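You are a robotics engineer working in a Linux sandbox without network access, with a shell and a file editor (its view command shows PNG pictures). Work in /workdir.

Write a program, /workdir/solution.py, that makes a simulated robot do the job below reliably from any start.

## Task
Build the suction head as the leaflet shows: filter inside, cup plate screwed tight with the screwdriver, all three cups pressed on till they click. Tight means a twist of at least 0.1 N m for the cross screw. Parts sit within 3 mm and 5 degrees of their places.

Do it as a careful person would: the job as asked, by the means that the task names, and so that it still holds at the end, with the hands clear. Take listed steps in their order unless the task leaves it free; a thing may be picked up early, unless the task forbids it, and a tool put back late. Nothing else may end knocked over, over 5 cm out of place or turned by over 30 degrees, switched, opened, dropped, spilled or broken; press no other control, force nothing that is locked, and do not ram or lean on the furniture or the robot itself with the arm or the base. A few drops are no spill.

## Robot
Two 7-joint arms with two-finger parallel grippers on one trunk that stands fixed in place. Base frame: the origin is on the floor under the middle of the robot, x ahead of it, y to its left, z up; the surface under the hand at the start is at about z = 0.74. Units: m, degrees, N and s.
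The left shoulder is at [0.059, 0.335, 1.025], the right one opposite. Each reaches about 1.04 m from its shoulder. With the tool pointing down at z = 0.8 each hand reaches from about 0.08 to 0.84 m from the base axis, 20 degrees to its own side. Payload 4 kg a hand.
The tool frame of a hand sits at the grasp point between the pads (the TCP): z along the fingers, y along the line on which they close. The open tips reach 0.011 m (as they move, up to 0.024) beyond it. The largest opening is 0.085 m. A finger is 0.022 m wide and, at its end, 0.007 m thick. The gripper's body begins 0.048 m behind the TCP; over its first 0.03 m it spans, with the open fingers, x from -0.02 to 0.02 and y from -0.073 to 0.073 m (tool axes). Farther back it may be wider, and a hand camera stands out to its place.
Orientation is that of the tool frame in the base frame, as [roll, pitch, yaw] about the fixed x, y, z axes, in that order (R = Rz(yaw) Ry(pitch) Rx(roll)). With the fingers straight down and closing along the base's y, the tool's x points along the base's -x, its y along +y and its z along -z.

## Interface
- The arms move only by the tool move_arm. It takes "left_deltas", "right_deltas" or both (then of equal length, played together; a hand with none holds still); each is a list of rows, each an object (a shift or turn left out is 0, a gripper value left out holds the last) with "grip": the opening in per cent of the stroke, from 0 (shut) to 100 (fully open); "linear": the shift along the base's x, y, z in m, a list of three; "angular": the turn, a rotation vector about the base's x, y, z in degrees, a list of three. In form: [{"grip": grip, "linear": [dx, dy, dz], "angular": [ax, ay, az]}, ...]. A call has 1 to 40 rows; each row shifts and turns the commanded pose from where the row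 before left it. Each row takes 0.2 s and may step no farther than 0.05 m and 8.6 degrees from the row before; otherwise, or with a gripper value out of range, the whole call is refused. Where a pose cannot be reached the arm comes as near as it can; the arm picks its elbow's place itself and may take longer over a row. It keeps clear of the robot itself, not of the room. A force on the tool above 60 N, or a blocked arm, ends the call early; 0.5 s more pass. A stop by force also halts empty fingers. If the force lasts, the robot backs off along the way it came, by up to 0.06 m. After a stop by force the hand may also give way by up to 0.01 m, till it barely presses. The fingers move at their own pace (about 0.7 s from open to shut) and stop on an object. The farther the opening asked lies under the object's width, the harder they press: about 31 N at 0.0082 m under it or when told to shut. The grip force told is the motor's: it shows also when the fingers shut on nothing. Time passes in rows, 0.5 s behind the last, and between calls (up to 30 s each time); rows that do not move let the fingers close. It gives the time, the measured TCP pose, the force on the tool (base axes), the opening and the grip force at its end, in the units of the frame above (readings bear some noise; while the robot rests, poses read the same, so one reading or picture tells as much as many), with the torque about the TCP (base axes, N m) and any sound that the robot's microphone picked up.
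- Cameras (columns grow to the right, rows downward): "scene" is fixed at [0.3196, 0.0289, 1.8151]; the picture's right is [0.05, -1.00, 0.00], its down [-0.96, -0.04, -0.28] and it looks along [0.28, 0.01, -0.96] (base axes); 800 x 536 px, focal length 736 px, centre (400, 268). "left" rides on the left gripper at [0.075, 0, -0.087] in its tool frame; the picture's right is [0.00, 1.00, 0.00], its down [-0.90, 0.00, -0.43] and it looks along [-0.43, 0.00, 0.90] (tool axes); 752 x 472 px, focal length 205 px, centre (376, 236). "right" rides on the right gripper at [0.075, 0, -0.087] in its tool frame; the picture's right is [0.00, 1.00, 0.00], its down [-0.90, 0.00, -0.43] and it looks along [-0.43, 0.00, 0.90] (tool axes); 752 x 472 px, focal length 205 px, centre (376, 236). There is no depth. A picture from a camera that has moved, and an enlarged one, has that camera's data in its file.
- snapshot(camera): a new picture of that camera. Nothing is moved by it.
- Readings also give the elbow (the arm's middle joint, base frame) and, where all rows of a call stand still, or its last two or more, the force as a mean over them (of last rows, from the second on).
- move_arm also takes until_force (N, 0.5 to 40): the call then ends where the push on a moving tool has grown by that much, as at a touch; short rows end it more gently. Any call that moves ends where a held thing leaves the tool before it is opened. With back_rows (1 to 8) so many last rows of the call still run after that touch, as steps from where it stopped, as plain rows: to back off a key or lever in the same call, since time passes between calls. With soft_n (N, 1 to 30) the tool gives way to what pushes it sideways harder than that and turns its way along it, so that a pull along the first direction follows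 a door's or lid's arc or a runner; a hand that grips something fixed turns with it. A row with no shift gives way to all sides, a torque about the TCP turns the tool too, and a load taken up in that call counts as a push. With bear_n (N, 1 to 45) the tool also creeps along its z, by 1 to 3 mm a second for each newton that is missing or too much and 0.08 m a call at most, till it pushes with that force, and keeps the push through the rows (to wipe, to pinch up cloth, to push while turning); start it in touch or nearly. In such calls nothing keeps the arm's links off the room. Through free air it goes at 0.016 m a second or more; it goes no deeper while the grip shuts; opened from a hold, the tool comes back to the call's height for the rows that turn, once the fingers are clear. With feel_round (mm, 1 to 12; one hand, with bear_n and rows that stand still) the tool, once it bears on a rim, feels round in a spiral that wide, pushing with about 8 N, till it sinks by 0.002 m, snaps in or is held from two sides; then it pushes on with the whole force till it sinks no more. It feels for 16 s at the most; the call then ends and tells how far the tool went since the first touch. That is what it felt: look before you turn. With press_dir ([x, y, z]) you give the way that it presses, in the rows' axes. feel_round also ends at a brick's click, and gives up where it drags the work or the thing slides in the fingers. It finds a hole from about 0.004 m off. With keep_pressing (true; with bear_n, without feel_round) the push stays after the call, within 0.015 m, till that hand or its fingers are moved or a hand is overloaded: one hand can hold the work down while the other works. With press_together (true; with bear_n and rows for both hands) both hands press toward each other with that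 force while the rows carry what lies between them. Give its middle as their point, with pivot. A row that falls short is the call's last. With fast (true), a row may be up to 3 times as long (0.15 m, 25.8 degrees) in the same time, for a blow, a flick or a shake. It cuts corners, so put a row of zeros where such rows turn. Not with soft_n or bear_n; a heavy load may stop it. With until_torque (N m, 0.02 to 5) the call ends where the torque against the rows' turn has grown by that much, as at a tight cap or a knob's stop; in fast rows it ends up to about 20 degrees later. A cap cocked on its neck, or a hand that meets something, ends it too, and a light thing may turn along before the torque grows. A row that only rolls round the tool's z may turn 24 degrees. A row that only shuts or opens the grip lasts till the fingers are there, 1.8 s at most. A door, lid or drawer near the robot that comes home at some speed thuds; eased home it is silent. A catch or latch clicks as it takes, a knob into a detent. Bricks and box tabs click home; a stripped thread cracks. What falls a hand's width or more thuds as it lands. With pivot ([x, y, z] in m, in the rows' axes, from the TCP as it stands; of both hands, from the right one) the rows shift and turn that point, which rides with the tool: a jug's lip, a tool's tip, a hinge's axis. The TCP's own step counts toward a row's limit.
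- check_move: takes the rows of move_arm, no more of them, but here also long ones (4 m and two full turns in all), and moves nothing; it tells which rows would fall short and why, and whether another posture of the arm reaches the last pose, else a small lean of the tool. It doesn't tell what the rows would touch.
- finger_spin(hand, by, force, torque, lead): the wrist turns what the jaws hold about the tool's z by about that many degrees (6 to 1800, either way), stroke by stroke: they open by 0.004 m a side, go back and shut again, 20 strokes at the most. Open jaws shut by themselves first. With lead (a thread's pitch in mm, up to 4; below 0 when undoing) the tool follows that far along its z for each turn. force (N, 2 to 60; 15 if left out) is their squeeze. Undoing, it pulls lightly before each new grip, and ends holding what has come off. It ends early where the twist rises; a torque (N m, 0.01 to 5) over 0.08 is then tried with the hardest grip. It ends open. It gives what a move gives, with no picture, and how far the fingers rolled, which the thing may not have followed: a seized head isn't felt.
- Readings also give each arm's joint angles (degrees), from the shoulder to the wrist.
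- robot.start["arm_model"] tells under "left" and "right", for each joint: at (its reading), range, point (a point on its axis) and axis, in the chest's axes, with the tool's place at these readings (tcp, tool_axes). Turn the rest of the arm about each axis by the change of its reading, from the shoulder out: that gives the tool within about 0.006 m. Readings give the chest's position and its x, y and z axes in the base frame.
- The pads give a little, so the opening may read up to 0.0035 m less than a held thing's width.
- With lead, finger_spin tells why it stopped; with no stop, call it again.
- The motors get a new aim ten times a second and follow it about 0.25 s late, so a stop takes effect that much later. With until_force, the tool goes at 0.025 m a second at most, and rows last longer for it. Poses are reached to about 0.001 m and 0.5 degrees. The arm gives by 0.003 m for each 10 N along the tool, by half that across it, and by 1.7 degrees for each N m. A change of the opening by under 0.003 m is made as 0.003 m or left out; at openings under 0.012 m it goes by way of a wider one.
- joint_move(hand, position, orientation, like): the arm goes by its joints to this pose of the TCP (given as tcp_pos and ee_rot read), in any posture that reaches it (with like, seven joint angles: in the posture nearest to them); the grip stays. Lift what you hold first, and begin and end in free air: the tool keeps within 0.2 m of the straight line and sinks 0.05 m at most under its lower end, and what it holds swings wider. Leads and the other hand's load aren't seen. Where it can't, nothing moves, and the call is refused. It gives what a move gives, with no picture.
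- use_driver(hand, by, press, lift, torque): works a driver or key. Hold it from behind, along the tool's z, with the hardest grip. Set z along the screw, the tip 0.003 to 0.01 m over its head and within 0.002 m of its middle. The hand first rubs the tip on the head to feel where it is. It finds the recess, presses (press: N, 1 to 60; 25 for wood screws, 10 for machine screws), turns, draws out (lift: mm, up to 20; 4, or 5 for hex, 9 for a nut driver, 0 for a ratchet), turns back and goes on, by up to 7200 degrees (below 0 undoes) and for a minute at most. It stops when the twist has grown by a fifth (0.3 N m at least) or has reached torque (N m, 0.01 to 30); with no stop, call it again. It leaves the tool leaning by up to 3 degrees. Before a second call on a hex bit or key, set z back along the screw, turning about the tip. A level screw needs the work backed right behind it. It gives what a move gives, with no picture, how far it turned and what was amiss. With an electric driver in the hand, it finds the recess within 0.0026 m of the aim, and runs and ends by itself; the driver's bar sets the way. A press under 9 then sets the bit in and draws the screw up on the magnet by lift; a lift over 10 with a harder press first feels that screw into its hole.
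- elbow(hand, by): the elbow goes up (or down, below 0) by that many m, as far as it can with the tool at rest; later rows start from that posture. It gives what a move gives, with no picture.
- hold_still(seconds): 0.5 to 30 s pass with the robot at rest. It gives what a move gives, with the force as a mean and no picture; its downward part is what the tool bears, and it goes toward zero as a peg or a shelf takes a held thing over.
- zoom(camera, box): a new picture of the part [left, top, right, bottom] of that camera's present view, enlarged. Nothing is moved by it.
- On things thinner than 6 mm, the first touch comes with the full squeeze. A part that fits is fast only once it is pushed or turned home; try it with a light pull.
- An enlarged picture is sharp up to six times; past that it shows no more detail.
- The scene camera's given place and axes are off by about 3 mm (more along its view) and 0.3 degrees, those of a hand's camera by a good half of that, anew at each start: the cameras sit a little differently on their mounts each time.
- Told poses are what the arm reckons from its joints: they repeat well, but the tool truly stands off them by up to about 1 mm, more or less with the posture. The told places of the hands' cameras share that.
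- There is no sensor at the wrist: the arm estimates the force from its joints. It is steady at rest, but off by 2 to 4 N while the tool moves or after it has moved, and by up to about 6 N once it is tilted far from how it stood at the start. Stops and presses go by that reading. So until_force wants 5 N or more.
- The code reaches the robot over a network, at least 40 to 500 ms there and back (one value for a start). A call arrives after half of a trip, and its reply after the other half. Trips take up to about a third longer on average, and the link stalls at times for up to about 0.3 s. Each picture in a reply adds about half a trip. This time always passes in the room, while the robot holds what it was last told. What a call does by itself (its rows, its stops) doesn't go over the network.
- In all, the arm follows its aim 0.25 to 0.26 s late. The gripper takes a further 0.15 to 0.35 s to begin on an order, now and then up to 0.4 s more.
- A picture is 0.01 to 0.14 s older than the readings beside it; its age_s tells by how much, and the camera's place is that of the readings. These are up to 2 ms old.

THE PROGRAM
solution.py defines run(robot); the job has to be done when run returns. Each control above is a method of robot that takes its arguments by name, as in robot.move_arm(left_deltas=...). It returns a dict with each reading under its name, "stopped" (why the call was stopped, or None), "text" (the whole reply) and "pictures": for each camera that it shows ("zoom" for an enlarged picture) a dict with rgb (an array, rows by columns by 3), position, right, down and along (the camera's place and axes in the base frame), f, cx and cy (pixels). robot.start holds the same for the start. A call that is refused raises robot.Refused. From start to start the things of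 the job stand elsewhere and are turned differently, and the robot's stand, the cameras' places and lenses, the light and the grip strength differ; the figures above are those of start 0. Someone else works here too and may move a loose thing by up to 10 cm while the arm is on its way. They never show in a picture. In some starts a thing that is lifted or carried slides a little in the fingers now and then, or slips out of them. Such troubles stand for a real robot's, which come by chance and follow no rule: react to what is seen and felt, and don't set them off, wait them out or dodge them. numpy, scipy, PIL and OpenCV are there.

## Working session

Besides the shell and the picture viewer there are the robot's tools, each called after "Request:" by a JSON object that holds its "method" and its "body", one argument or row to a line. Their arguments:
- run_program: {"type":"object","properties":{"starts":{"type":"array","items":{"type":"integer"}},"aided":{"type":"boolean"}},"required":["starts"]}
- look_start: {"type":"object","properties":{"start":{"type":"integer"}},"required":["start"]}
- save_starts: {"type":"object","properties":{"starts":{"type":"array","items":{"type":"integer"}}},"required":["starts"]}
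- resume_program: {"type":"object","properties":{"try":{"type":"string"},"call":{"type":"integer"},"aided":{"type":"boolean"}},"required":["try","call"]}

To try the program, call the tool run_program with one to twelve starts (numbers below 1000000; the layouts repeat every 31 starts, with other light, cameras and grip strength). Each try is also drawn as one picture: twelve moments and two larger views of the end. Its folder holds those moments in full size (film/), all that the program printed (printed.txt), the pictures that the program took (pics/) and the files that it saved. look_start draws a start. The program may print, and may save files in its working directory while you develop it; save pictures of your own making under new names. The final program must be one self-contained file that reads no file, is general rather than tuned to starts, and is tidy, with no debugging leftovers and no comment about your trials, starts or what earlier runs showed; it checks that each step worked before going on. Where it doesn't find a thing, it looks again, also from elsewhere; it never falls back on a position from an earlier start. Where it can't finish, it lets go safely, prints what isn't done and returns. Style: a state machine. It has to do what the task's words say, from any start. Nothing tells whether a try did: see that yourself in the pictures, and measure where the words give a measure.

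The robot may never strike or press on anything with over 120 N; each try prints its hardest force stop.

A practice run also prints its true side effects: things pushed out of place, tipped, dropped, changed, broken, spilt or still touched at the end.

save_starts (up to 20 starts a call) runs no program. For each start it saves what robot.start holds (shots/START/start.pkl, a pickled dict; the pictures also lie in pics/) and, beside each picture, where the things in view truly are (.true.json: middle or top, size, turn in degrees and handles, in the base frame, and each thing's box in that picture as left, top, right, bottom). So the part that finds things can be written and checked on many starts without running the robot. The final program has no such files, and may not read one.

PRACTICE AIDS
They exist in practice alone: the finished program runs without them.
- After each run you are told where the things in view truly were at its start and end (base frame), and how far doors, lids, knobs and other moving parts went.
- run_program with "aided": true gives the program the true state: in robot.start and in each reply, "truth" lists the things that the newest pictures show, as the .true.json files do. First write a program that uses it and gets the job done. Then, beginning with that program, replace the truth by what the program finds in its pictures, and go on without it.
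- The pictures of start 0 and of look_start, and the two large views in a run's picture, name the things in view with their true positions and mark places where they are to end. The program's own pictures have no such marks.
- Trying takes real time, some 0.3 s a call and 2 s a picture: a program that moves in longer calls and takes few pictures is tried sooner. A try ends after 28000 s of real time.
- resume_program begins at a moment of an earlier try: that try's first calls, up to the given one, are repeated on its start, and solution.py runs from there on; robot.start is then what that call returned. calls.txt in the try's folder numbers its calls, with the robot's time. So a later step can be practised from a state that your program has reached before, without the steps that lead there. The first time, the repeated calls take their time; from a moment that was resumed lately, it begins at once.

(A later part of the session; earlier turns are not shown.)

```bash
cd /workdir; cat src/30_arm* src/50_planner*
```

```text
# ------------------------------------------------------------------------- arms

STROKE = 0.085
UPPER_ARM, FOREARM, WRIST = 0.4208, 0.3143, 0.3095
PAD_HALF_WIDTH, PAD_CORNER = 0.0109, 0.0047

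# The way along which a hand draws back (x, y, yaw), as far as it takes to clear the scene camera's view.
RETREAT = ((0.28, 0.55, 90), (0.114, 0.68, 130), (-0.105, 0.644, 165))


def fingertip(opening):
    """How far the fingertips reach beyond the TCP."""
    return 0.024 - 0.057 * (1 - np.sqrt(1 - (opening / 0.114 - 0.088) ** 2))


def pad(opening):
    """The outline of a finger's pad, halfway between the fingers in the tool frame."""
    tip, arc = fingertip(opening), np.radians(np.linspace(0, 90, 7))
    half = np.column_stack([PAD_HALF_WIDTH - PAD_CORNER * (1 - np.cos(arc)), 0 * arc, tip - PAD_CORNER * (1 - np.sin(arc))])
    half = np.vstack([[PAD_HALF_WIDTH, 0, tip - 0.0372], half])
    return np.vstack([half, half[::-1] * [-1, 1, 1]])


def hand_boxes(opening):
    """The hand as boxes (low corner, high corner) in the tool frame: six of the fingers, then the rest."""
    tip, w = fingertip(opening), opening / 2
    fingers = [((-0.011, w, tip - 0.006), (0.011, w + 0.0075, tip)),
               ((-0.0115, w, tip - 0.034), (0.0115, w + 0.014, tip - 0.006)),
               ((-0.02, w, tip - 0.058), (0.02, w + 0.032, tip - 0.034))]
    fingers += [((a[0], -b[1], a[2]), (b[0], -a[1], b[2])) for a, b in fingers]
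    knuckles = max(0.063, w + 0.031)
    return np.array(fingers + [((-0.02, -knuckles, -0.095), (0.02, knuckles, min(tip - 0.052, -0.03))),
                               ((-0.046, -0.044, -0.15), (0.046, 0.044, -0.076)),
                               ((0.04, -0.02, -0.125), (0.1, 0.02, -0.078)),
                               ((-0.07, -0.05, -0.2), (0.085, 0.05, -0.135)),
                               ((-0.05, -0.05, -0.36), (0.05, 0.05, -0.2))])


@functools.lru_cache
def hand_points(opening):
    """Points all over the hand's surface, in the tool frame."""
    points = []
    for low, high in hand_boxes(opening):
        spacing = 0.003 + 0.07 * (0.024 - high[2])
        lines = [np.linspace(a, b, int((b - a) / spacing) + 2) for a, b in zip(low, high)]
        grid = np.stack(np.meshgrid(*lines), axis=-1).reshape(-1, 3)
        points.append(grid[np.any(np.isclose(grid, low) | np.isclose(grid, high), axis=1)])
    points, outline = np.vstack(points), pad(opening)[:8]
    at_tips = points[:, 2] > outline[1, 2]
    width = np.interp(points[at_tips, 2], outline[:, 2], outline[:, 0])
    points[at_tips, 0] = np.clip(points[at_tips, 0], -width, width)
    return points


def eased(steps):
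    """The shares of a way of so many steps, row by row, with a gentle start and end."""
    n = int(np.ceil(steps)) + 2
    pace = np.minimum(2.5, np.minimum(np.arange(1, n + 1), np.arange(n, 0, -1)))
    return np.cumsum(pace) / pace.sum()


class Arm:
    """One arm: its readings, its camera, and its load in the tool frame."""

    def __init__(self, robot, name, readings):
        self.robot, self.name, self.readings = robot, name, readings
        self.side = 1 if name == "left" else -1
        self.shoulder = np.array([0.059, 0.335 * self.side, 1.025])
        self.retreat = [pose([x, y * self.side, 0.95], tool_axes(yaw * self.side)) for x, y, yaw in RETREAT]
        self.parking = 0
        self.camera = Camera(robot, name, self.pose)
        self.load, self.at_rest, self.clicks = None, True, 0

    def read(self, key):
        return self.readings[f"{self.name}_{key}"]

    @property
    def pose(self):
        return pose(self.read("tcp_pos"), Rotation.from_euler("xyz", self.read("ee_rot"), degrees=True).as_matrix())

    @property
    def opening(self):
        return self.read("opening")

    @property
    def parked(self):
        return near(self.pose, self.retreat[self.parking], 0.01, 5)

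    @property
    def flipped(self):
        """Whether the shoulder has turned over, which leaves its first joint too little room."""
        return self.read("joint angles")[1] < 0

    @property
    def held(self):
        """The load in the base frame."""
        return Thing(self.load.kind, self.pose @ self.load.pose)

    @property
    def solids(self):
        """Hulls round the parts of the hand, the six of the fingers first, and round the arm's links."""
        joints, cube = [self.shoulder, self.read("elbow"), origin(backed(self.pose, WRIST))], box(*[(-0.055, 0.055)] * 3)
        return moved(self.pose, [box(*corners.T) for corners in hand_boxes(self.opening)]) \
            + [np.vstack([a + cube, b + cube]) for a, b in zip(joints, joints[1:])]

    def points(self):
        """Points all over the hand and its load, in the tool frame."""
        return np.vstack([hand_points(round(self.opening, 3)), *(self.load.solids if self.load else [])])

    # Reach

    def posture(self, T):
        """For a tool pose: the arm's stretch, the wrist's bend and roll, and the yaw that centres the last joint."""
        way = origin(T) - WRIST * T[:3, 2] - self.shoulder
        stretch = np.linalg.norm(way)
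        dip = np.arccos(np.clip((stretch ** 2 + FOREARM ** 2 - UPPER_ARM ** 2) / (2 * stretch * FOREARM), -1, 1))
        forearm = turn([-way[1], way[0], 0], np.degrees(dip)) @ way
        roll = wrap(bearing(swing(T[:3, 2], -Z) @ forearm) - bearing(way))
        return stretch, angle(forearm, T[:3, 2]), roll, bearing(way) + roll + 163 * self.side

    def strain(self, T):
        """How awkward a tool pose is for this arm: 0 if easy, infinite if out of reach."""
        stretch, bend, roll, middle = self.posture(T)
        last_joint = abs(wrap(yaw_and_lean(T[:3, :3])[0] - middle))
        if not (0.3 < stretch < 0.724 and 22 < bend < 114 and abs(roll) < 125 and last_joint < 155):
            return np.inf
        return sum(max(0, excess) for excess in ((stretch - 0.69) / 0.015, (45 - bend) / 10, (bend - 100) / 7,
                                                 (abs(roll) - 90) / 15, (last_joint - 115) / 15))

    def within_reach(self, T):
        """The pose, drawn level toward the shoulder as far as the arm's length asks."""
        way = origin(backed(T, WRIST)) - self.shoulder
        excess = np.hypot(*way[:2]) - np.sqrt(0.722 ** 2 - way[2] ** 2)
        return shifted(T, -max(0, excess) * unit(way * [1, 1, 0]))

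    def path(self, goals, step=0.04, turn_step=7.0):
        """Poses in short steps from the hand's pose through the goals; long turns go the way that the last joint allows."""
        poses, T = [], self.pose
        for goal in goals:
            (yaw, lean), (new_yaw, new_lean) = yaw_and_lean(T[:3, :3]), yaw_and_lean(goal[:3, :3])
            spin, way = wrap(new_yaw - yaw), origin(goal) - origin(T)
            if abs(spin) > 5 or np.linalg.norm(way) > 0.1:
                middle, new_middle = self.posture(T)[3], self.posture(goal)[3]
                spin = new_middle + wrap(new_yaw - new_middle) - middle - wrap(yaw - middle)
            steps = max(np.linalg.norm(way) / step, (abs(spin) + np.linalg.norm(new_lean - lean)) / turn_step)
            if steps > 1e-3:
                poses += [pose(origin(T) + k * way, tool_axes(yaw + k * spin, lean + k * (new_lean - lean)))
                          for k in eased(steps)]
            T = goal
        return poses or [T]

    def rows(self, poses):
        return [{"linear": (origin(b) - origin(a)).tolist(), "angular": rotation_vector(b[:3, :3] @ a[:3, :3].T).tolist()}
                for a, b in zip([self.pose] + poses, poses)]

    def can_follow(self, goals):
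        """Asks the robot whether the whole way through the goals is in reach."""
        poses = self.path(goals)
        poses = poses[::-1][::len(poses) // 40 + 1][::-1]
        try:
            reply = self.robot.check_move(**{self.name + "_deltas": self.rows(poses)})
        except self.robot.Refused:
            return False
        return "every row is in reach" in reply["text"]

    # Moves

    def call(self, tool, **arguments):
        try:
            reply = getattr(self.robot, tool)(**arguments)
        except self.robot.Refused as refusal:
            raise Setback(f"the robot refused {tool}: {refusal}")
        self.readings.update(reply)
        self.at_rest = tool == "hold_still"
        self.clicks += "snap" in reply["text"].partition("heard")[2]
        if self.load and (self.opening < 0.002 or "left the tool" in (reply["stopped"] or "")):
            name, self.load = self.load.kind.name, None
            raise Setback(f"the {name} slipped out of the {self.name} hand")
        return reply

    def play(self, rows, **options):
        return self.call("move_arm", **{self.name + "_deltas": rows}, **options)

    def move(self, *goals, step=0.04, turn_step=7.0, **options):
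        """Moves through the goals; returns why it was stopped, or None."""
        poses = self.path(goals, step, turn_step)
        for first in range(0, len(poses), 40):
            part = poses[first:first + 40]
            stop = self.play(self.rows(part), **options)["stopped"]
            if not stop and not options and not near(self.pose, part[-1], 0.005, 3):
                stop = self.play(self.rows(self.path(part[-1:], step, turn_step)[:40]))["stopped"]
            if stop or not near(self.pose, part[-1], 0.01, 4):
                return stop or "it fell short"
        return None

    def go(self, *goals, **options):
        stop = self.move(*goals, **options)
        if stop:
            raise Setback(f"the {self.name} hand was stopped: {stop}")

    def rest(self):
        if not self.at_rest:
            self.call("hold_still", seconds=0.6)

    def go_exactly(self, goal):
        """Goes to a nearby pose, and again while the hand comes to rest beside it."""
        for _ in range(3):
            self.rest()
            if near(self.pose, goal, 0.0003, 0.3):
                break
            self.go(goal, step=0.01, turn_step=4)

    def lift(self, height, step=0.015):
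        self.go(self.within_reach(raised(self.pose, height)), step=step)
        self.rest()

    def lower(self, depth, force=6.0, step=0.002):
        """Goes down gently; returns whether the hand or its load touched something on the way."""
        return bool(self.move(raised(self.pose, -depth), step=step, until_force=force))

    def press(self, lowest):
        """Pushes down ever harder, till something clicks or the hand sinks to the lowest height; then eases off."""
        clicks, aim = self.clicks, origin(self.pose)[2]
        while self.clicks == clicks and self.read("wrist_force")[2] < 32 and aim + 0.03 > origin(self.pose)[2] > lowest:
            self.play([{"linear": [0, 0, -0.002]}] * 2 + [{}])
            aim -= 0.004
        self.play([{"linear": [0, 0, (origin(self.pose)[2] - aim) / 4]}] * 4)

    def twist(self, point, axis, degrees, pace):
        """Presses along an axis and turns clockwise about it; returns whether the twist rose and stopped it."""
        step = pose(point, turn(axis, -pace)) @ pose(-point)
        for done in np.arange(0, degrees, 30 * pace):
            count = min(30, round((degrees - done) / pace))
            poses = [np.linalg.matrix_power(step, k + 1) @ self.pose for k in range(count)]
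            stop = self.play(self.rows(poses), bear_n=10, press_dir=(-axis).tolist(), until_torque=0.4)["stopped"]
            if stop and "torque" not in stop:
                raise Setback(f"the {self.name} hand was stopped: {stop}")
            if stop:
                return True
        return False

    def grip(self, opening):
        self.play([{"grip": float(np.clip(100 * opening / STROKE, 0, 100))}])

    def let_go(self, opening):
        self.load = None
        self.grip(opening)
        self.rest()

    # Looks

    def look(self, point=None, radius=None):
        self.rest()
        return self.camera.look(point, radius, self.pose, self.solids[:7])

    def unwind(self):
        """Takes the arm by its joints into its working posture, over the table's near side."""
        self.call("joint_move", hand=self.name, position=[0.36, 0.24 * self.side, 0.95],
                  orientation=[180, 0, wrap(180 + 30 * self.side)], like=[-10, 18, -30, 120, 15, 45, 115])

    def calibrate(self):
        """Learns the table's colour and, from the open fingers' outline, where the camera truly sits."""
        self.grip(STROKE)
        self.lift(-0.09, step=0.03)
        self.camera.balance(self.look(apply(self.pose, [0.05, 0, 0.1]), 0.05))
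        pads = [np.vstack([pad(STROKE) + side * y * Y for y in (0.0425, 0.049)]) for side in (1, -1)]
        results = []
        for _ in range(2):
            self.go(shifted(self.pose, 0.09 * self.side * Y))
            self.rest()
            view = self.camera.look(origin(self.pose), 0.05, self.pose)
            seen, quality = fit([view], [("dark", pads)], self.pose, (0.002, 0.002, 0.003), frame=self.pose[:3, :3], rounds=5)
            results.append((quality, origin(inverse(self.pose) @ seen)))
        quality, offset = max(results, key=lambda result: result[0])
        if quality < 0.25:
            raise Setback(f"the {self.name} camera does not show the fingers")
        self.camera.error = self.camera.error - offset

# --------------------------------------------------------------------- planning

HOVER, CLIMB = 0.05, 1.5
ROOM_COST = {0.012: 0, 0.006: 1, 0.003: 3, 0.001: 7, 0.0: np.inf}

# Where to grip the lying screwdriver: place along it, span, cost.
BLADE_GRIPS = [(0.085, 0.006, 0), (0.07, 0.006, 3), (0.055, 0.006, 5), (0.04, 0.006, 7)]
HANDLE_GRIPS = [(0.15, 0.031, 0), (0.165, 0.031, 1), (0.18, 0.031, 3), (0.19, 0.031, 6)]

# Ways to pinch a lying screw: slant to its axis, place along it, span, cost; and its inset in the pads, cost.
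SCREW_PINCHES = [(0, 0.0157, 0.011, 0), (0, 0.005, 0.011, 6), (15, 0.0157, 0.013, 2), (30, 0.012, 0.016, 2),
                 (45, 0.0105, 0.018, 4), (60, 0.0095, 0.019, 5), (75, 0.009, 0.019, 6), (90, 0.009, 0.019, 6)]
SCREW_INSETS = [(0.008, 0), (0.004, 1.5), (-0.004, 1.5), (0.001, 10), (-0.001, 10)]

# How far a screw is dragged, and where the fingertips come down for it: beyond its axis, above it, cost.
RAKE = 0.04
RAKE_TOUCHES = [(0.008, 0, 0), (0.004, 0, 2), (0.008, 0.005, 3), (0.004, 0.005, 4), (0, 0.003, 7)]


@dataclass
class Grasp:
    """A way to take a thing: the tool's pose, the span between the fingers, and their play as they come."""
    pose: np.ndarray
    span: float
    play: float
    cost: float
    creeps: bool = False
    arm: Arm = None

    @property
    def opening(self):
        return self.span + self.play

    def before(self, height):
        """The pose from which the hand comes: straight down, or along its fingers if it creeps under a roof."""
        return backed(self.pose, 1.5 * height) if self.creeps else raised(self.pose, height)


def hovers(arm, grasp):
    """Whether the hand stands over a grasp, ready to go down."""
    return near(arm.pose, arm.within_reach(grasp.before(HOVER)), 0.015, 20)


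def lookout(arm, point, yaw, relief):
    """The tool pose at a point for a look downward, or as much higher as the bench asks."""
    T = pose(point, tool_axes(yaw))
    return arm.within_reach(raised(T, max(0, relief.lift(apply(T, arm.points()), 0.015))))


def flight(arm, goals, relief, least):
    """Waypoints through the goals that clear the bench and keep the least height over the table; a load stays low."""
    poses, points = [arm.pose] + arm.path(goals, 0.008, 3), arm.points()
    lifts = np.array([max(relief.lift(p, 0.016), TABLE + least - p[:, 2].min()) for p in (apply(T, points) for T in poses)])
    level = np.array([origin(T)[2] for T in poses])
    heights = level + (lifts if arm.load else np.maximum(lifts, 0))
    heights[[0, -1]] = np.maximum(heights, level)[[0, -1]]
    way = np.cumsum([0] + [apart(origin(a), origin(b)) + difference(a, b)[1] / 1000 for a, b in zip(poses, poses[1:])])
    heights = (heights - CLIMB * np.abs(way[:, None] - way)).max(axis=1)
    heights = np.minimum(np.maximum.accumulate(heights), np.maximum.accumulate(heights[::-1])[::-1])
    corners = cv2.approxPolyDP(np.float32([way, heights]).T.copy(), 0.003, False)[:, 0, 0]
    stations = [np.argmin([sum(difference(T, goal)) for T in poses]) for goal in goals[:-1]]
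    kept = sorted({0, *stations, *np.abs(way - corners[:, None]).argmin(axis=1), len(poses) - 1})
    return [arm.within_reach(raised(poses[i], heights[i] - level[i])) for i in kept]


def hold_of(T, thing):
    """How a thing sits in a hand at pose T. The x axis of a turned part is taken to point toward the wrist."""
    hold = inverse(T) @ thing.pose
    return hold if thing.kind is CUP_PLATE else pose(origin(hold), axes(hold[:3, 2], 0.01 * X - Z))


def plain_grasps(thing, at, span, more_cost=0.0):
    """Grasps across the axis of a standing or lying thing, so far along it."""
    kind, standing, spot = thing.kind, not thing.lies, thing.along(at)
    tilt = swing(Z, thing.axis * np.sign(thing.axis[2])) if standing else np.eye(3)
    yaws = range(0, 360, 15) if standing else bearing(thing.axis) + np.array([0, 180])
    steep = thing.upright or kind is DRIVER
    pitches = range(-30, 31, 10) if steep else range(-50, 51, 10)
    floor = thing.floor
    for yaw, pitch in itertools.product(yaws, pitches):
        T = pose(spot, tilt @ tool_axes(yaw) @ turn(Y, pitch))
        T = backed(T, fingertip(span) - kind.grip_depth)
        T = raised(T, max(0, floor + 0.003 - apply(T, pad(span))[:, 2].min()))
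        for play, cost in ((0.016, 0), (0.008, 2)):
            yield Grasp(T, span, play, more_cost + cost + abs(pitch) / (6 if steep else 25))


def pinch(point, floor, yaw, pitch, inset):
    """The tool pose with the fingertips just over the floor and the point this far inside the pads.

    The inset is counted from the pads' edge on the tool's -x side, or from the other edge if below 0.
    """
    R = tool_axes(yaw) @ turn(Y, pitch)
    outline = pad(SCREW.width) @ R.T
    low = outline[:, 2].min()
    a, b, level = outline[:-1], outline[1:], low + 0.0045
    cut = (a[:, 2] < level) != (b[:, 2] < level)
    edges = a[cut] + (b - a)[cut] * ((level - a[cut, 2]) / (b - a)[cut, 2])[:, None]
    spot = edges[1 if inset > 0 else 0] + inset * unit(edges[0] - edges[1])
    return pose([*(point - spot)[:2], floor + 0.001 - low], R)


def head_grasps(screw):
    """Grasps on a lying screw's head that leave its shank free."""
    head, floor = screw.along(SCREW.grip_at), screw.middle[2] - SCREW.lying_height
    for pitch, (play, cost) in itertools.product(range(0, 51, 10), ((0.007, 0), (0.004, 2))):
        yield Grasp(pinch(head, floor, bearing(-screw.axis), -pitch, 0.0035), SCREW.width, play, cost + pitch / 10)


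def any_screw_grasps(screw):
    """Grasps that are only good for moving a screw: across it, aslant, or end to end."""
    level = SCREW.lying(0 * Z, 0)
    for (slant, at, span, cost), (inset, risk) in itertools.product(SCREW_PINCHES, SCREW_INSETS):
        floor = screw.along(at)[2] - apply(level, at * Z)[2]
        for yaw, pitch in itertools.product({slant, 180 - slant, 180 + slant, -slant % 360}, range(-50, 51, 10)):
            T = pinch(screw.along(at), floor, bearing(screw.axis) + yaw, pitch, inset)
            for play, more in ((0.007, 0), (0.004, 2)):
                yield Grasp(T, span, play, cost + risk + more + abs(pitch) / 20)


def shank_grasps(screw):
    """Grasps on a screw that stands on its head, aslant so that it can be laid down."""
    for yaw, pitch in itertools.product(range(0, 360, 15), range(-40, 41, 10)):
        T = backed(pose(screw.along(0.005), tool_axes(yaw) @ turn(Y, pitch)), fingertip(0.006) - 0.004)
        yield Grasp(T, 0.006, 0.012, (40 - abs(pitch)) / 10)


def grasps_on(thing, for_good):
    """The ways to take a thing: for good, or just to move it to another place."""
    kind = thing.kind
    if kind is DRIVER:
        grips = BLADE_GRIPS if for_good else BLADE_GRIPS + HANDLE_GRIPS
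        return [grasp for grip in grips for grasp in plain_grasps(thing, *grip)]
    if kind is AIR_FILTER and not thing.upright:
        return [] if for_good else plain_grasps(thing, kind.length / 2, kind.width)
    if kind is not SCREW or thing.upright:
        return plain_grasps(thing, kind.grip_at, kind.width)
    if for_good:
        return head_grasps(thing) if thing.lies else []
    if not thing.lies:
        return shank_grasps(thing)
    return [*any_screw_grasps(thing), *plain_grasps(thing, kind.grip_at, kind.width, 12)]


def awkwardness(arm, T, opening, relief, creeping=False):
    """How tight a tool pose is for reach and room; infinite if it cannot be taken."""
    strain = arm.strain(T)
    if np.isinf(strain):
        return strain
    local = hand_points(round(opening, 3))
    sag = 0.06 * (fingertip(opening) - local[:, 2:])
    return strain + ROOM_COST[relief.room(apply(T, local) - sag * Z, creeping)]


def best_goal(arm, hold, opening, goals, relief, limit=np.inf):
    """Of the goals (a pose of the load and its cost), the best one: its whole cost, and the load's pose."""
    best, release = (limit, None), inverse(hold)
    for goal, cost in goals:
        if cost < best[0]:
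            cost += awkwardness(arm, goal @ release, opening, relief)
            best = (cost, goal) if cost < best[0] else best
    return best


def best_grasp(arms, thing, grasps, goals, relief, tried, limit=np.inf):
    """The grasp that takes the thing to one of the goals with the least cost under the limit, or None."""
    grasps, rated = list(grasps), []
    if len(relief.roofed(thing.middle + ring(0.02, 0), 0.012)):
        grasps += [replace(grasp, cost=grasp.cost + 5, creeps=True) for grasp in grasps]
    for grasp, arm in itertools.product(grasps, arms):
        cost = grasp.cost + awkwardness(arm, grasp.pose, grasp.opening, relief, grasp.creeps)
        if cost < limit and grasp.creeps:
            cost += awkwardness(arm, grasp.before(HOVER), grasp.opening, relief) / 2
        if cost < limit:
            cost += 4 * sum(near(grasp.pose, T, 0.012, 20) for T in tried) + difference(arm.pose, grasp.pose)[1] / 180
            rated.append(replace(grasp, cost=cost - 3 * hovers(arm, grasp), arm=arm))
    best = None
    for grasp in sorted(rated, key=lambda g: g.cost)[:80]:
        if grasp.cost < limit:
            hold = hold_of(grasp.pose, thing)
            cost, goal = best_goal(grasp.arm, hold, grasp.opening, goals, relief, limit - grasp.cost)
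            if goal is not None:
                limit = grasp.cost + cost
                best = replace(grasp, cost=limit)
    return best


def best_rake(arms, screw, relief, tried):
    """How shut fingertips best drag a screw into the open: the arm, the pose over the screw and the shift; or None."""
    best, limit, around = None, np.inf, np.vstack([ring(r, 0) for r in (0.015, 0.03, 0.045)])
    for direction in range(0, 360, 15):
        way = heading(direction)
        if not relief.free(screw.middle + np.linspace(0.005 * way, RAKE * way, 12), 0.003, True).all():
            continue
        clutter = 30 * np.mean(relief.height(screw.middle + RAKE * way + around, 0.003) > TABLE + 0.001)
        for arm, swerve, side, pitch, (reach, rise, cost) in itertools.product(
                arms, (0, -30, 30), (0, 180), range(10, 61, 10), RAKE_TOUCHES):
            R = tool_axes(direction + swerve + side, pitch * heading(direction + swerve + 90))
            low = min(pad(0) @ R.T, key=lambda point: point[2])
            touch = pose(screw.along(0.011) - reach * way + rise * Z - low, R)
            over = raised(touch, 0.009 - rise)
            cost += clutter + abs(swerve) / 15 + 4 * sum(near(over, T, 0.012, 20) for T in tried)
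            for T, creeping in ((touch, True), (over, True), (shifted(touch, RAKE * way), True), (backed(over, 0.075), False)):
                cost += awkwardness(arm, T, 0, relief, creeping) / 2 if cost < limit else 0
            if cost < limit:
                best, limit = (arm, over, RAKE * way), cost
    return best


def spun(seats):
    """Goals for a round part: the seats, turned any way."""
    return [(seat @ pose(R=turn(Z, a)), 0) for seat in seats for a in range(0, 360, 15)]


def spare_places(kind, relief, side):
    """Goals just over bare table that both hands reach; a screw is best left pointing at the arm on this side."""
    grid = [np.array([x, y, TABLE]) for x in np.arange(0.34, 0.53, 0.03) for y in np.arange(-0.2, 0.33, 0.04)]
    around = np.vstack([ring(r + kind.radius, 0) for r in (-kind.radius, 0, 0.02, 0.04, 0.06)])
    free = [p for p in grid if relief.height(p + around, 0.012).max() < TABLE + 0.001]
    goals = []
    for point, a in itertools.product(sorted(free, key=lambda p: apart(p, (0.44, 0.06)))[:2], range(0, 360, 15)):
        foot = point + 0.003 * Z
        if kind is SCREW:
            cost, tip_raised = abs(wrap(a + 35 * side)) / 40, pose(point + 0.016 * Z, axes(heading(a) - 0.45 * Z, Z))
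            goals += [(kind.lying(foot, a), cost), (tip_raised, cost + 8), (kind.standing(foot, a), 14), (kind.upended(foot, a), 22)]
        else:
            goals.append((kind.standing(foot, a), 0))
        if kind is AIR_FILTER:
            goals.append((kind.upended(foot, a), 0))
        if kind in (AIR_FILTER, SUCTION_CUP):
            goals.append((kind.lying(foot, a), 12 + abs(wrap(a - 180)) / 40))
    return sorted(goals, key=lambda goal: goal[1])
```

```bash
cd /workdir; cat src/40_bench*
```

```text
# -------------------------------------------------------------------- the bench

class Relief:
    """Maps of what stands on the table, and of the roofs under which a hand may creep."""
    CORNER, CELL, SHAPE = np.array([0.05, -0.7]), 0.001, (1100, 1500)
    MARGINS, SKY = (0.001, 0.003, 0.006, 0.012), 2.0

    def __init__(self, standing, roofs):
        ground = [(solid, solid[:, 2].max() - TABLE) for solid in standing]
        self.layers = {"ground": ground, "top": ground + [(solid, solid[:, 2].max() - TABLE) for solid in roofs],
                       "roof": [(solid, self.SKY - solid[:, 2].min()) for solid in roofs]}
        self.maps = {}

    def cells(self, points):
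        return ((points[..., :2] - self.CORNER) / self.CELL).round().astype(np.int32)

    def most(self, layer, points, margin):
        """The greatest value of a layer within the margin round each point."""
        if (layer, margin) not in self.maps:
            image = np.zeros(self.SHAPE, np.float32)
            for solid, value in sorted(self.layers[layer], key=lambda entry: entry[1]):
                cv2.fillConvexPoly(image, cv2.convexHull(self.cells(solid)[:, ::-1].copy()), float(max(0, value)))
            self.maps[layer, margin] = cv2.dilate(image, disc(margin / self.CELL))
        cells = np.clip(self.cells(points), 0, np.array(self.SHAPE) - 1)
        return self.maps[layer, margin][cells[..., 0], cells[..., 1]]

    def height(self, points, margin):
        return TABLE + self.most("top", points, margin)

    def free(self, points, margin, creeping):
        """Which of the points keep this margin from all that stands on the table."""
        z = points[..., 2] + 1e-4
        free = z >= self.height(points, margin)
        if creeping:
            free |= (z >= TABLE + self.most("ground", points, margin)) & (z < self.SKY - self.most("roof", points, margin) - margin)
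        return free

    def roofed(self, points, margin):
        """Those of the points that lie lower than the housing's top and within the margin of a roof."""
        low = points[points[:, 2] < TABLE + HOUSING_TOP - margin]
        return low[self.most("roof", low, margin) > 0]

    def lift(self, points, clearance):
        """How far the points have to rise to clear all that stands near them."""
        return float((self.height(points, self.MARGINS[-1]) + clearance - points[:, 2]).max())

    def shows(self, thing, eye):
        """Whether nearly all of a thing can be seen from the eye."""
        rays = np.linspace(np.vstack(thing.solids)[::5], eye, 80)[3:]
        return np.mean(self.free(rays, self.MARGINS[0], True).all(axis=0)) > 0.9

    def room(self, points, creeping=False):
        """The widest of the margins that all the points keep."""
        return max(itertools.takewhile(lambda margin: self.free(points, margin, creeping).all(), self.MARGINS), default=0.0)


def best_place(view, tint, marks, gaps, z, xs, ys, yaws):
    """The level pose at which the marks show this tint and the gaps do not, and how well."""
    image, best = np.clip(view.tint(tint), 0, 0.8), (pose(), -1.0)
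    grid = np.stack([*np.meshgrid(xs, ys), np.full((len(ys), len(xs)), z)], axis=-1)

    def mean_at(points):
        pixels = [view.project(grid + p).astype(np.float32) for p in points]
        return np.mean([cv2.remap(image, uv[..., 0], uv[..., 1], cv2.INTER_LINEAR) for uv in pixels], axis=0)

    for yaw in yaws:
        match = mean_at(marks @ turn(Z, yaw).T) - mean_at(gaps @ turn(Z, yaw).T)
        if match.max() > best[1]:
            best = pose(grid[np.unravel_index(match.argmax(), match.shape)], turn(Z, yaw)), float(match.max())
    return best


def likely_poses(views, tint, marks, around, reach, doubt, face_up):
    """Of many random poses near a point, those at which the marks show this tint most in all the pictures."""
    R = Rotation.random(int(8e7 * reach ** 2), 0).as_matrix()
    R = R[R[:, 2, 2] > 0] if face_up else R
    places = around + np.random.default_rng(0).uniform(-reach, reach, (len(R), 3))
    points, votes = marks @ R.transpose(0, 2, 1) + places[:, None], 0
    for view in views:
        image, scale = np.clip(view.tint(tint), 0, 1), view.scale(around)
        image = smooth(image, 0.6 * doubt * scale) - smooth(image, 2.5 * doubt * scale)
        pixels = np.clip(view.project(points), 0, view.size - 1).astype(int)
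        votes = votes + image[pixels[..., 1], pixels[..., 0]].mean(axis=1)
    return [pose(places[i], R[i]) for i in np.argsort(-votes)[:200]]


def onto_roughness(screw, view, reach):
    """The screw, slid level to where it covers the most roughness; that amount is its quality."""
    scale, inside = view.scale(screw.middle), view.cover(screw.solids).astype(np.uint8)
    if not inside.any():
        return Thing(SCREW, screw.pose, 0.0)
    (u, v, width, height), r = cv2.boundingRect(inside), int(reach * scale)
    image = np.pad(view.shade("rough"), r)[v:v + height + 2 * r, u:u + width + 2 * r] - np.float32(0.45)
    sums = cv2.matchTemplate(image, np.float32(inside[v:v + height, u:u + width]), cv2.TM_CCORR)
    _, most, _, pixel = cv2.minMaxLoc(sums)
    there = view.at_height(view.project(screw.middle) + pixel - r, screw.middle[2])
    return Thing(SCREW, shifted(screw.pose, there - screw.middle), most / (6e-5 * scale ** 2))


def contrast(screw, view, bare):
    """How much rougher a screw's pixels are than those round them; it counts less in front of known things."""
    image, scale, inside = view.shade("rough"), view.scale(screw.middle), view.cover(screw.solids)
    if not inside.any():
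        return 0.0
    around = grown(inside, 0.006 * scale) & ~grown(inside, 0.0015 * scale)
    return float(image[inside].mean() - image[around].mean()) * min(1.0, 0.5 + bare[inside].mean())


def ranked(things, before):
    """Fitted things, the best first; in doubt a thing lies or stands as it was seen before."""
    return sorted(things, key=lambda t: -t.quality - (0.08 if before and abs(before.axis[2] - t.axis[2]) < 0.5 else 0))


def find_housing(view):
    """The pose of the housing's top, known by its red seal and its holes."""
    T, match = best_place(view, "red", ring(0.0222, 0, n=16), np.vstack([ring(r, 0, n=8) for r in (0.015, 0.029)]),
                          TABLE + HOUSING_TOP, np.arange(0.35, 0.8, 0.0015), np.arange(-0.35, 0.45, 0.0015), [0])
    if match < 0.15:
        raise Setback("the housing is not to be seen")
    return fit([view], [("red", SEAL), ("dark", TAPPED_HOLES)], T, (0.002, 0.002, 0), (0, 0, 2), rounds=5)[0]


def find_leaflet(view):
    T, match = best_place(view, "blue", LEAFLET_PRINT, LEAFLET_PRINT + 0.025 * Y, TABLE,
                          np.arange(0.7, 1.1, 0.004), np.arange(-0.4, 0.55, 0.004), np.arange(-24, 25, 3))
    if match < 0.3:
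        raise Setback("the leaflet is not to be seen")
    return T


class Bench:
    """What is known of the work place: the fixtures, the head so far, and the loose things."""
    LEAST_QUALITY = {AIR_FILTER: 0.45, CUP_PLATE: 0.45, SCREW: 0.37, SUCTION_CUP: 0.45, DRIVER: 0.35}

    def __init__(self, housing, leaflet):
        self.housing, self.leaflet = housing, leaflet
        self.mounted, self.loose, self.misses = [], [], []

    def all(self, kind):
        return [thing for thing in self.loose if thing.kind is kind]

    def built_in(self, kind):
        return [thing for thing in self.mounted if thing.kind is kind]

    def unseen(self, kind):
        return kind.count - len(self.built_in(kind)) - len(self.all(kind))

    def forget(self, thing):
        self.loose = [other for other in self.loose if other is not thing]

    def note(self, thing):
        """Lists a thing that fits its picture, in place of one at its spot or else of the one seen longest ago."""
        if thing.quality < self.LEAST_QUALITY[thing.kind]:
            return False
        for other in self.all(thing.kind):
            if apart(other.middle, thing.middle) < 0.6 * thing.kind.radius:
                self.forget(other)
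        self.loose.append(thing)
        if self.unseen(thing.kind) < 0:
            self.forget(self.all(thing.kind)[0])
        return True

    def seats(self, kind):
        """The poses in which the parts of a kind belong; the screws as they stand before they are driven."""
        places = {AIR_FILTER: [-FILTER_DEPTH * Z], CUP_PLATE: [0 * Z], SCREW: SCREW_HOLES, SUCTION_CUP: NIPPLES + CUP_SEAT * Z}
        return [self.housing @ pose(place) for place in places[kind]]

    def free_seats(self, kind):
        return [seat for seat in self.seats(kind)
                if all(apart(origin(seat), thing.middle) > 0.02 for thing in self.built_in(kind))]

    def fixtures(self):
        return moved(self.housing, BASE_PLATE + BOLTS + POST + RACK + PEGS) + moved(self.leaflet, LEAFLET)

    def head(self):
        return moved(self.housing, HOUSING + INLET) + [s for thing in self.mounted for s in thing.solids]

    def relief(self, without=None, more_roofs=()):
        loose = [s for thing in self.loose if thing is not without for s in thing.solids]
        return Relief(self.fixtures() + loose, [*self.head(), *more_roofs])

    def tops(self, kind):
        """The solids on which a thing may rest: the low ones, and those of the head."""
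        if not self.built_in(CUP_PLATE):
            head = HOUSING
        else:
            head = TRIANGLE + BOSS + [ring(0.002, LOOSE_CUP, c) for c in NIPPLES if kind is SUCTION_CUP]
        return moved(self.housing, BASE_PLATE + RACK), moved(self.housing, head)

    def floors(self, kind, point):
        """The levels on which a thing may rest at this place."""
        def inside(solid):
            return cv2.pointPolygonTest(cv2.convexHull(solid[:, :2].astype(np.float32)), point[:2].tolist(), True)

        low, high = self.tops(kind)
        leeway = 0.002 if kind is SCREW else 0.006
        levels = {round(solid[:, 2].max(), 4) for solid in low + high if inside(solid) > -leeway}
        return levels if any(inside(solid) > leeway for solid in low) else levels | {TABLE}

    def footings(self, kind, view, point):
        """Where a thing may rest that seems to be at this point over the table."""
        height, pixel = point[2] - TABLE, view.project(point)
        levels = {round(solid[:, 2].max(), 4) for tops in self.tops(kind) for solid in tops} | {TABLE}
        feet = {level: view.at_height(pixel, level + height) - height * Z for level in sorted(levels)}
        return [foot for level, foot in feet.items() if level in self.floors(kind, foot)]

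    def on_table(self, point):
        return np.all(np.abs(point - origin(self.housing))[:2] < TABLE_HALF)

    def bare(self, view):
        """The pixels that show the table, the low fixtures or the head's level tops, away from all else."""
        low, high = self.tops(SCREW)
        details = RACK_HOLES + (PLATE_HOLES + PIN_HOLE if self.built_in(CUP_PLATE) else TAPPED_HOLES + SEAL + PIN)
        solids = self.fixtures() + self.head() + moved(raised(self.housing, 1e-4), details) \
            + [s for thing in self.loose if thing.kind is not SCREW for s in thing.solids]
        bare = np.ones(view.size[::-1], bool)
        for solid in sorted(solids, key=lambda s: s[:, 2].max()):
            bare[view.cover([solid])] = any(np.array_equal(solid, top) for top in low)
            if any(np.array_equal(solid, top) for top in high):
                bare[view.cover([solid[solid[:, 2] > solid[:, 2].max() - 1e-4]])] = True
        return ~grown(~bare | view.cover(view.hidden), 0.0025 * view.table_scale)

    def recognise(self, kind, view, guesses, doubt, before=None):
        """The resting thing that fits the picture best. A guess is a footing and a hint of the direction."""
        if kind is SCREW:
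            return self.recognise_screw([view], [foot for foot, _ in guesses], before)
        poses = [before.pose] if before else []
        for foot, hint in guesses:
            if kind in (AIR_FILTER, SUCTION_CUP):
                poses += [kind.standing(foot)] + [kind.lying(foot, a) for a in range(0, 360, 45)]
            if kind is SUCTION_CUP:
                poses.append(kind.upended(foot))
            if kind is CUP_PLATE:
                poses += [kind.standing(foot, hint + a) for a in (0, 120, 240)]
            if kind is DRIVER:
                poses.append(kind.lying(foot, hint))
        twist = 3 if kind in (CUP_PLATE, DRIVER) else 15
        rough = ranked([self.refit(Thing(kind, T), view, doubt, twist, 3, 64) for T in poses], before)
        best = ranked([self.refit(thing, view, doubt / 2, twist / 3) for thing in rough[:3]], before)[0]
        return best if view.share(np.vstack(best.solids)) > 0.6 else Thing(kind, best.pose, 0.0)

    def recognise_screw(self, views, feet, before=None):
        """The screw near one of the footings that fits the pictures best; from several sides it may be seen to lean."""
        def joined(screws):
            places = np.array([origin(screw.pose) for screw in screws])
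            agreement = 0.04 * (len(screws) - 1) - 15 * np.linalg.norm(places.std(axis=0))
            return Thing(SCREW, pose(places.mean(axis=0), screws[0].pose[:3, :3]), np.mean([s.quality for s in screws]) + agreement)

        def rated(screw, view, bare):
            screw = self.refit(onto_roughness(screw, view, 0.002), view, 0.001, 7, 3, 100)
            leans = screw.lies and abs(angle(screw.axis, -Z) - 90 - SCREW.slope) > 1
            floats = all(abs(screw.floor - floor) > 0.002 for floor in self.floors(SCREW, screw.middle))
            return Thing(SCREW, screw.pose, (screw.quality + contrast(screw, view, bare)) / 2 - (0.02 if leans else 0.08 * floats))

        poses = [before.pose] if before else []
        for foot in feet:
            poses += [SCREW.standing(foot), SCREW.upended(foot)] + [SCREW.lying(foot, a) for a in range(0, 360, 20)]
            if len(views) > 1:
                poses += [SCREW.leaning(foot, a, slope) for a in range(0, 360, 20) for slope in (-50, -25, 45)]
        rough = ranked([joined([onto_roughness(Thing(SCREW, T), view, 0.009) for view in views]) for T in poses], before)
        grounds = [(view, self.bare(view)) for view in views]
        return ranked([joined([rated(screw, *g) for g in grounds]) for screw in rough[:6 * len(views)]], before)[0]

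    def recognise_leaning(self, level, views):
        """The thing, tilted any way, that fits pictures from several sides best; level is how it seemed to rest."""
        kind, to_middle = level.kind, pose(level.kind.length / 2 * Z)
        if kind is SCREW:
            floors = set().union(*(self.floors(kind, level.middle + offset) for offset in probing(0.007, 1)))
            return self.recognise_screw(views, [np.append(level.middle[:2], floor) for floor in floors])
        looks = [(name, moved(inverse(to_middle), solids)) for name, solids in kind.looks]
        name, solids = ("green", moved(inverse(to_middle), GREEN_ENDS)) if kind is DRIVER else looks[0]
        marks, doubt = np.array([solid.mean(axis=0) for solid in solids]), min(kind.radius / 4, 0.007)
        starts = likely_poses(views, name, marks, level.middle, min(kind.radius, 0.07), doubt, kind in (CUP_PLATE, AIR_FILTER))
        leeway = np.array([[doubt] * 3, [min(15, np.degrees(doubt / kind.radius) * 1.5)] * 3])
        rough = sorted((fit(views, looks, T, *leeway, rounds=2, tries=64) for T in starts), key=lambda r: -r[1])
        T, quality = max((fit(views, looks, T, *leeway / 2, rounds=5) for T, _ in rough[:8]), key=lambda r: r[1])
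        return self.settled(Thing(kind, T @ inverse(to_middle), quality))

    def settled(self, thing):
        """Heights are hard to measure: a thing that was fitted as nearly resting level does so."""
        kind, ends = thing.kind, np.outer([0, thing.kind.length], Z)
        degrees, distance = (14, 0.007) if kind is DRIVER else (3, 0.004)
        for floor in self.floors(kind, thing.middle):
            foot, yaw = np.append(thing.middle[:2], floor), bearing(thing.pose[:3, 0])
            for T in (kind.lying(foot, bearing(thing.axis)), kind.standing(foot, yaw), kind.upended(foot)):
                if angle(T[:3, 2], thing.axis) < degrees and np.abs(apply(T - thing.pose, ends)).max() < distance:
                    return Thing(kind, T, thing.quality)
        return thing

    def refit(self, thing, view, doubt, twist, rounds=4, tries=160):
        """Fits a thing that rests on a level surface anew."""
        kind, looks = thing.kind, thing.kind.looks
        if kind is not CUP_PLATE and not thing.lies:
            return Thing(kind, *fit([view], looks, thing.pose, (doubt, doubt, 0), rounds=rounds, tries=tries))
        to_middle = pose(kind.length / 2 * Z)
        looks = [(name, moved(inverse(to_middle), solids)) for name, solids in looks]
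        frame = axes(Z, X if thing.upright else thing.axis)
        T, quality = fit([view], looks, thing.pose @ to_middle, (doubt, doubt, 0),
                         (0, twist / 2 if kind is SUCTION_CUP else 0, twist), frame, rounds=rounds, tries=tries)
        return Thing(kind, T @ inverse(to_middle), quality)

    def coloured_spots(self, view, passed_over):
        """What may be a filter, plate, cup or screwdriver in a picture: its kind and guesses of its place."""
        known = [s for thing in self.built_in(SUCTION_CUP) + passed_over for s in thing.solids]
        free = ~grown(view.cover(known + view.hidden + moved(self.leaflet, LEAFLET)), 3)

        def spots(mask, height, least, most):
            return [p for p in view.spots(mask & free, TABLE + height, least, most) if self.on_table(p)][:6]

        rack = grown(view.cover(moved(self.housing, RACK + PEGS)), 5)
        warm = view.tint("orange") > np.where(rack, 0.72, 0.3)
        brass = spots((view.tint("brass") > 0.35) & ~rack, 0.015, 0.004, 0.013)
        green = spots(view.tint("green") > 0.4, 0.017, 0.005, 0.02)
        found = [(SUCTION_CUP, [(p, None)]) for p in spots(view.tint("blue") > 0.5, 0.028, 0.009, 0.03)]
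        found += [(AIR_FILTER, [(p, None)]) for p in spots(warm, 0.025, 0.011, 0.026)]
        found.append((CUP_PLATE, [((a + b) / 2 + 0.029 * np.cross(Z, unit(b - a)), bearing(b - a) - 90)
                                  for a, b in itertools.permutations(brass, 2) if 0.07 < apart(a, b) < 0.12]))
        found.append((DRIVER, [(a - 0.012 * unit(b - a), bearing(b - a))
                               for a, b in itertools.permutations(green, 2) if abs(apart(a, b) - 0.079) < 0.012]))
        found = [(kind, [(foot, hint) for point, hint in guesses for foot in self.footings(kind, view, point)])
                 for kind, guesses in found if len(self.built_in(kind)) < kind.count]
        return [(kind, guesses) for kind, guesses in found if guesses]

    def small_marks(self, view):
        """For each rough spot in an enlarged picture, the strongest first: the footings of a screw that may lie there."""
        marks = smooth(view.shade("rough") ** 20 * self.bare(view), 0.003 * view.table_scale)
        peaks = np.argwhere((marks == cv2.dilate(marks, disc(0.006 * view.table_scale))) & (marks > 0.03))
        points = [view.at_height((u, v), TABLE + 0.004) for v, u in sorted(peaks, key=lambda p: -marks[p[0], p[1]])]
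        return [feet for point in points if self.on_table(point) and (feet := self.footings(SCREW, view, point))]
```

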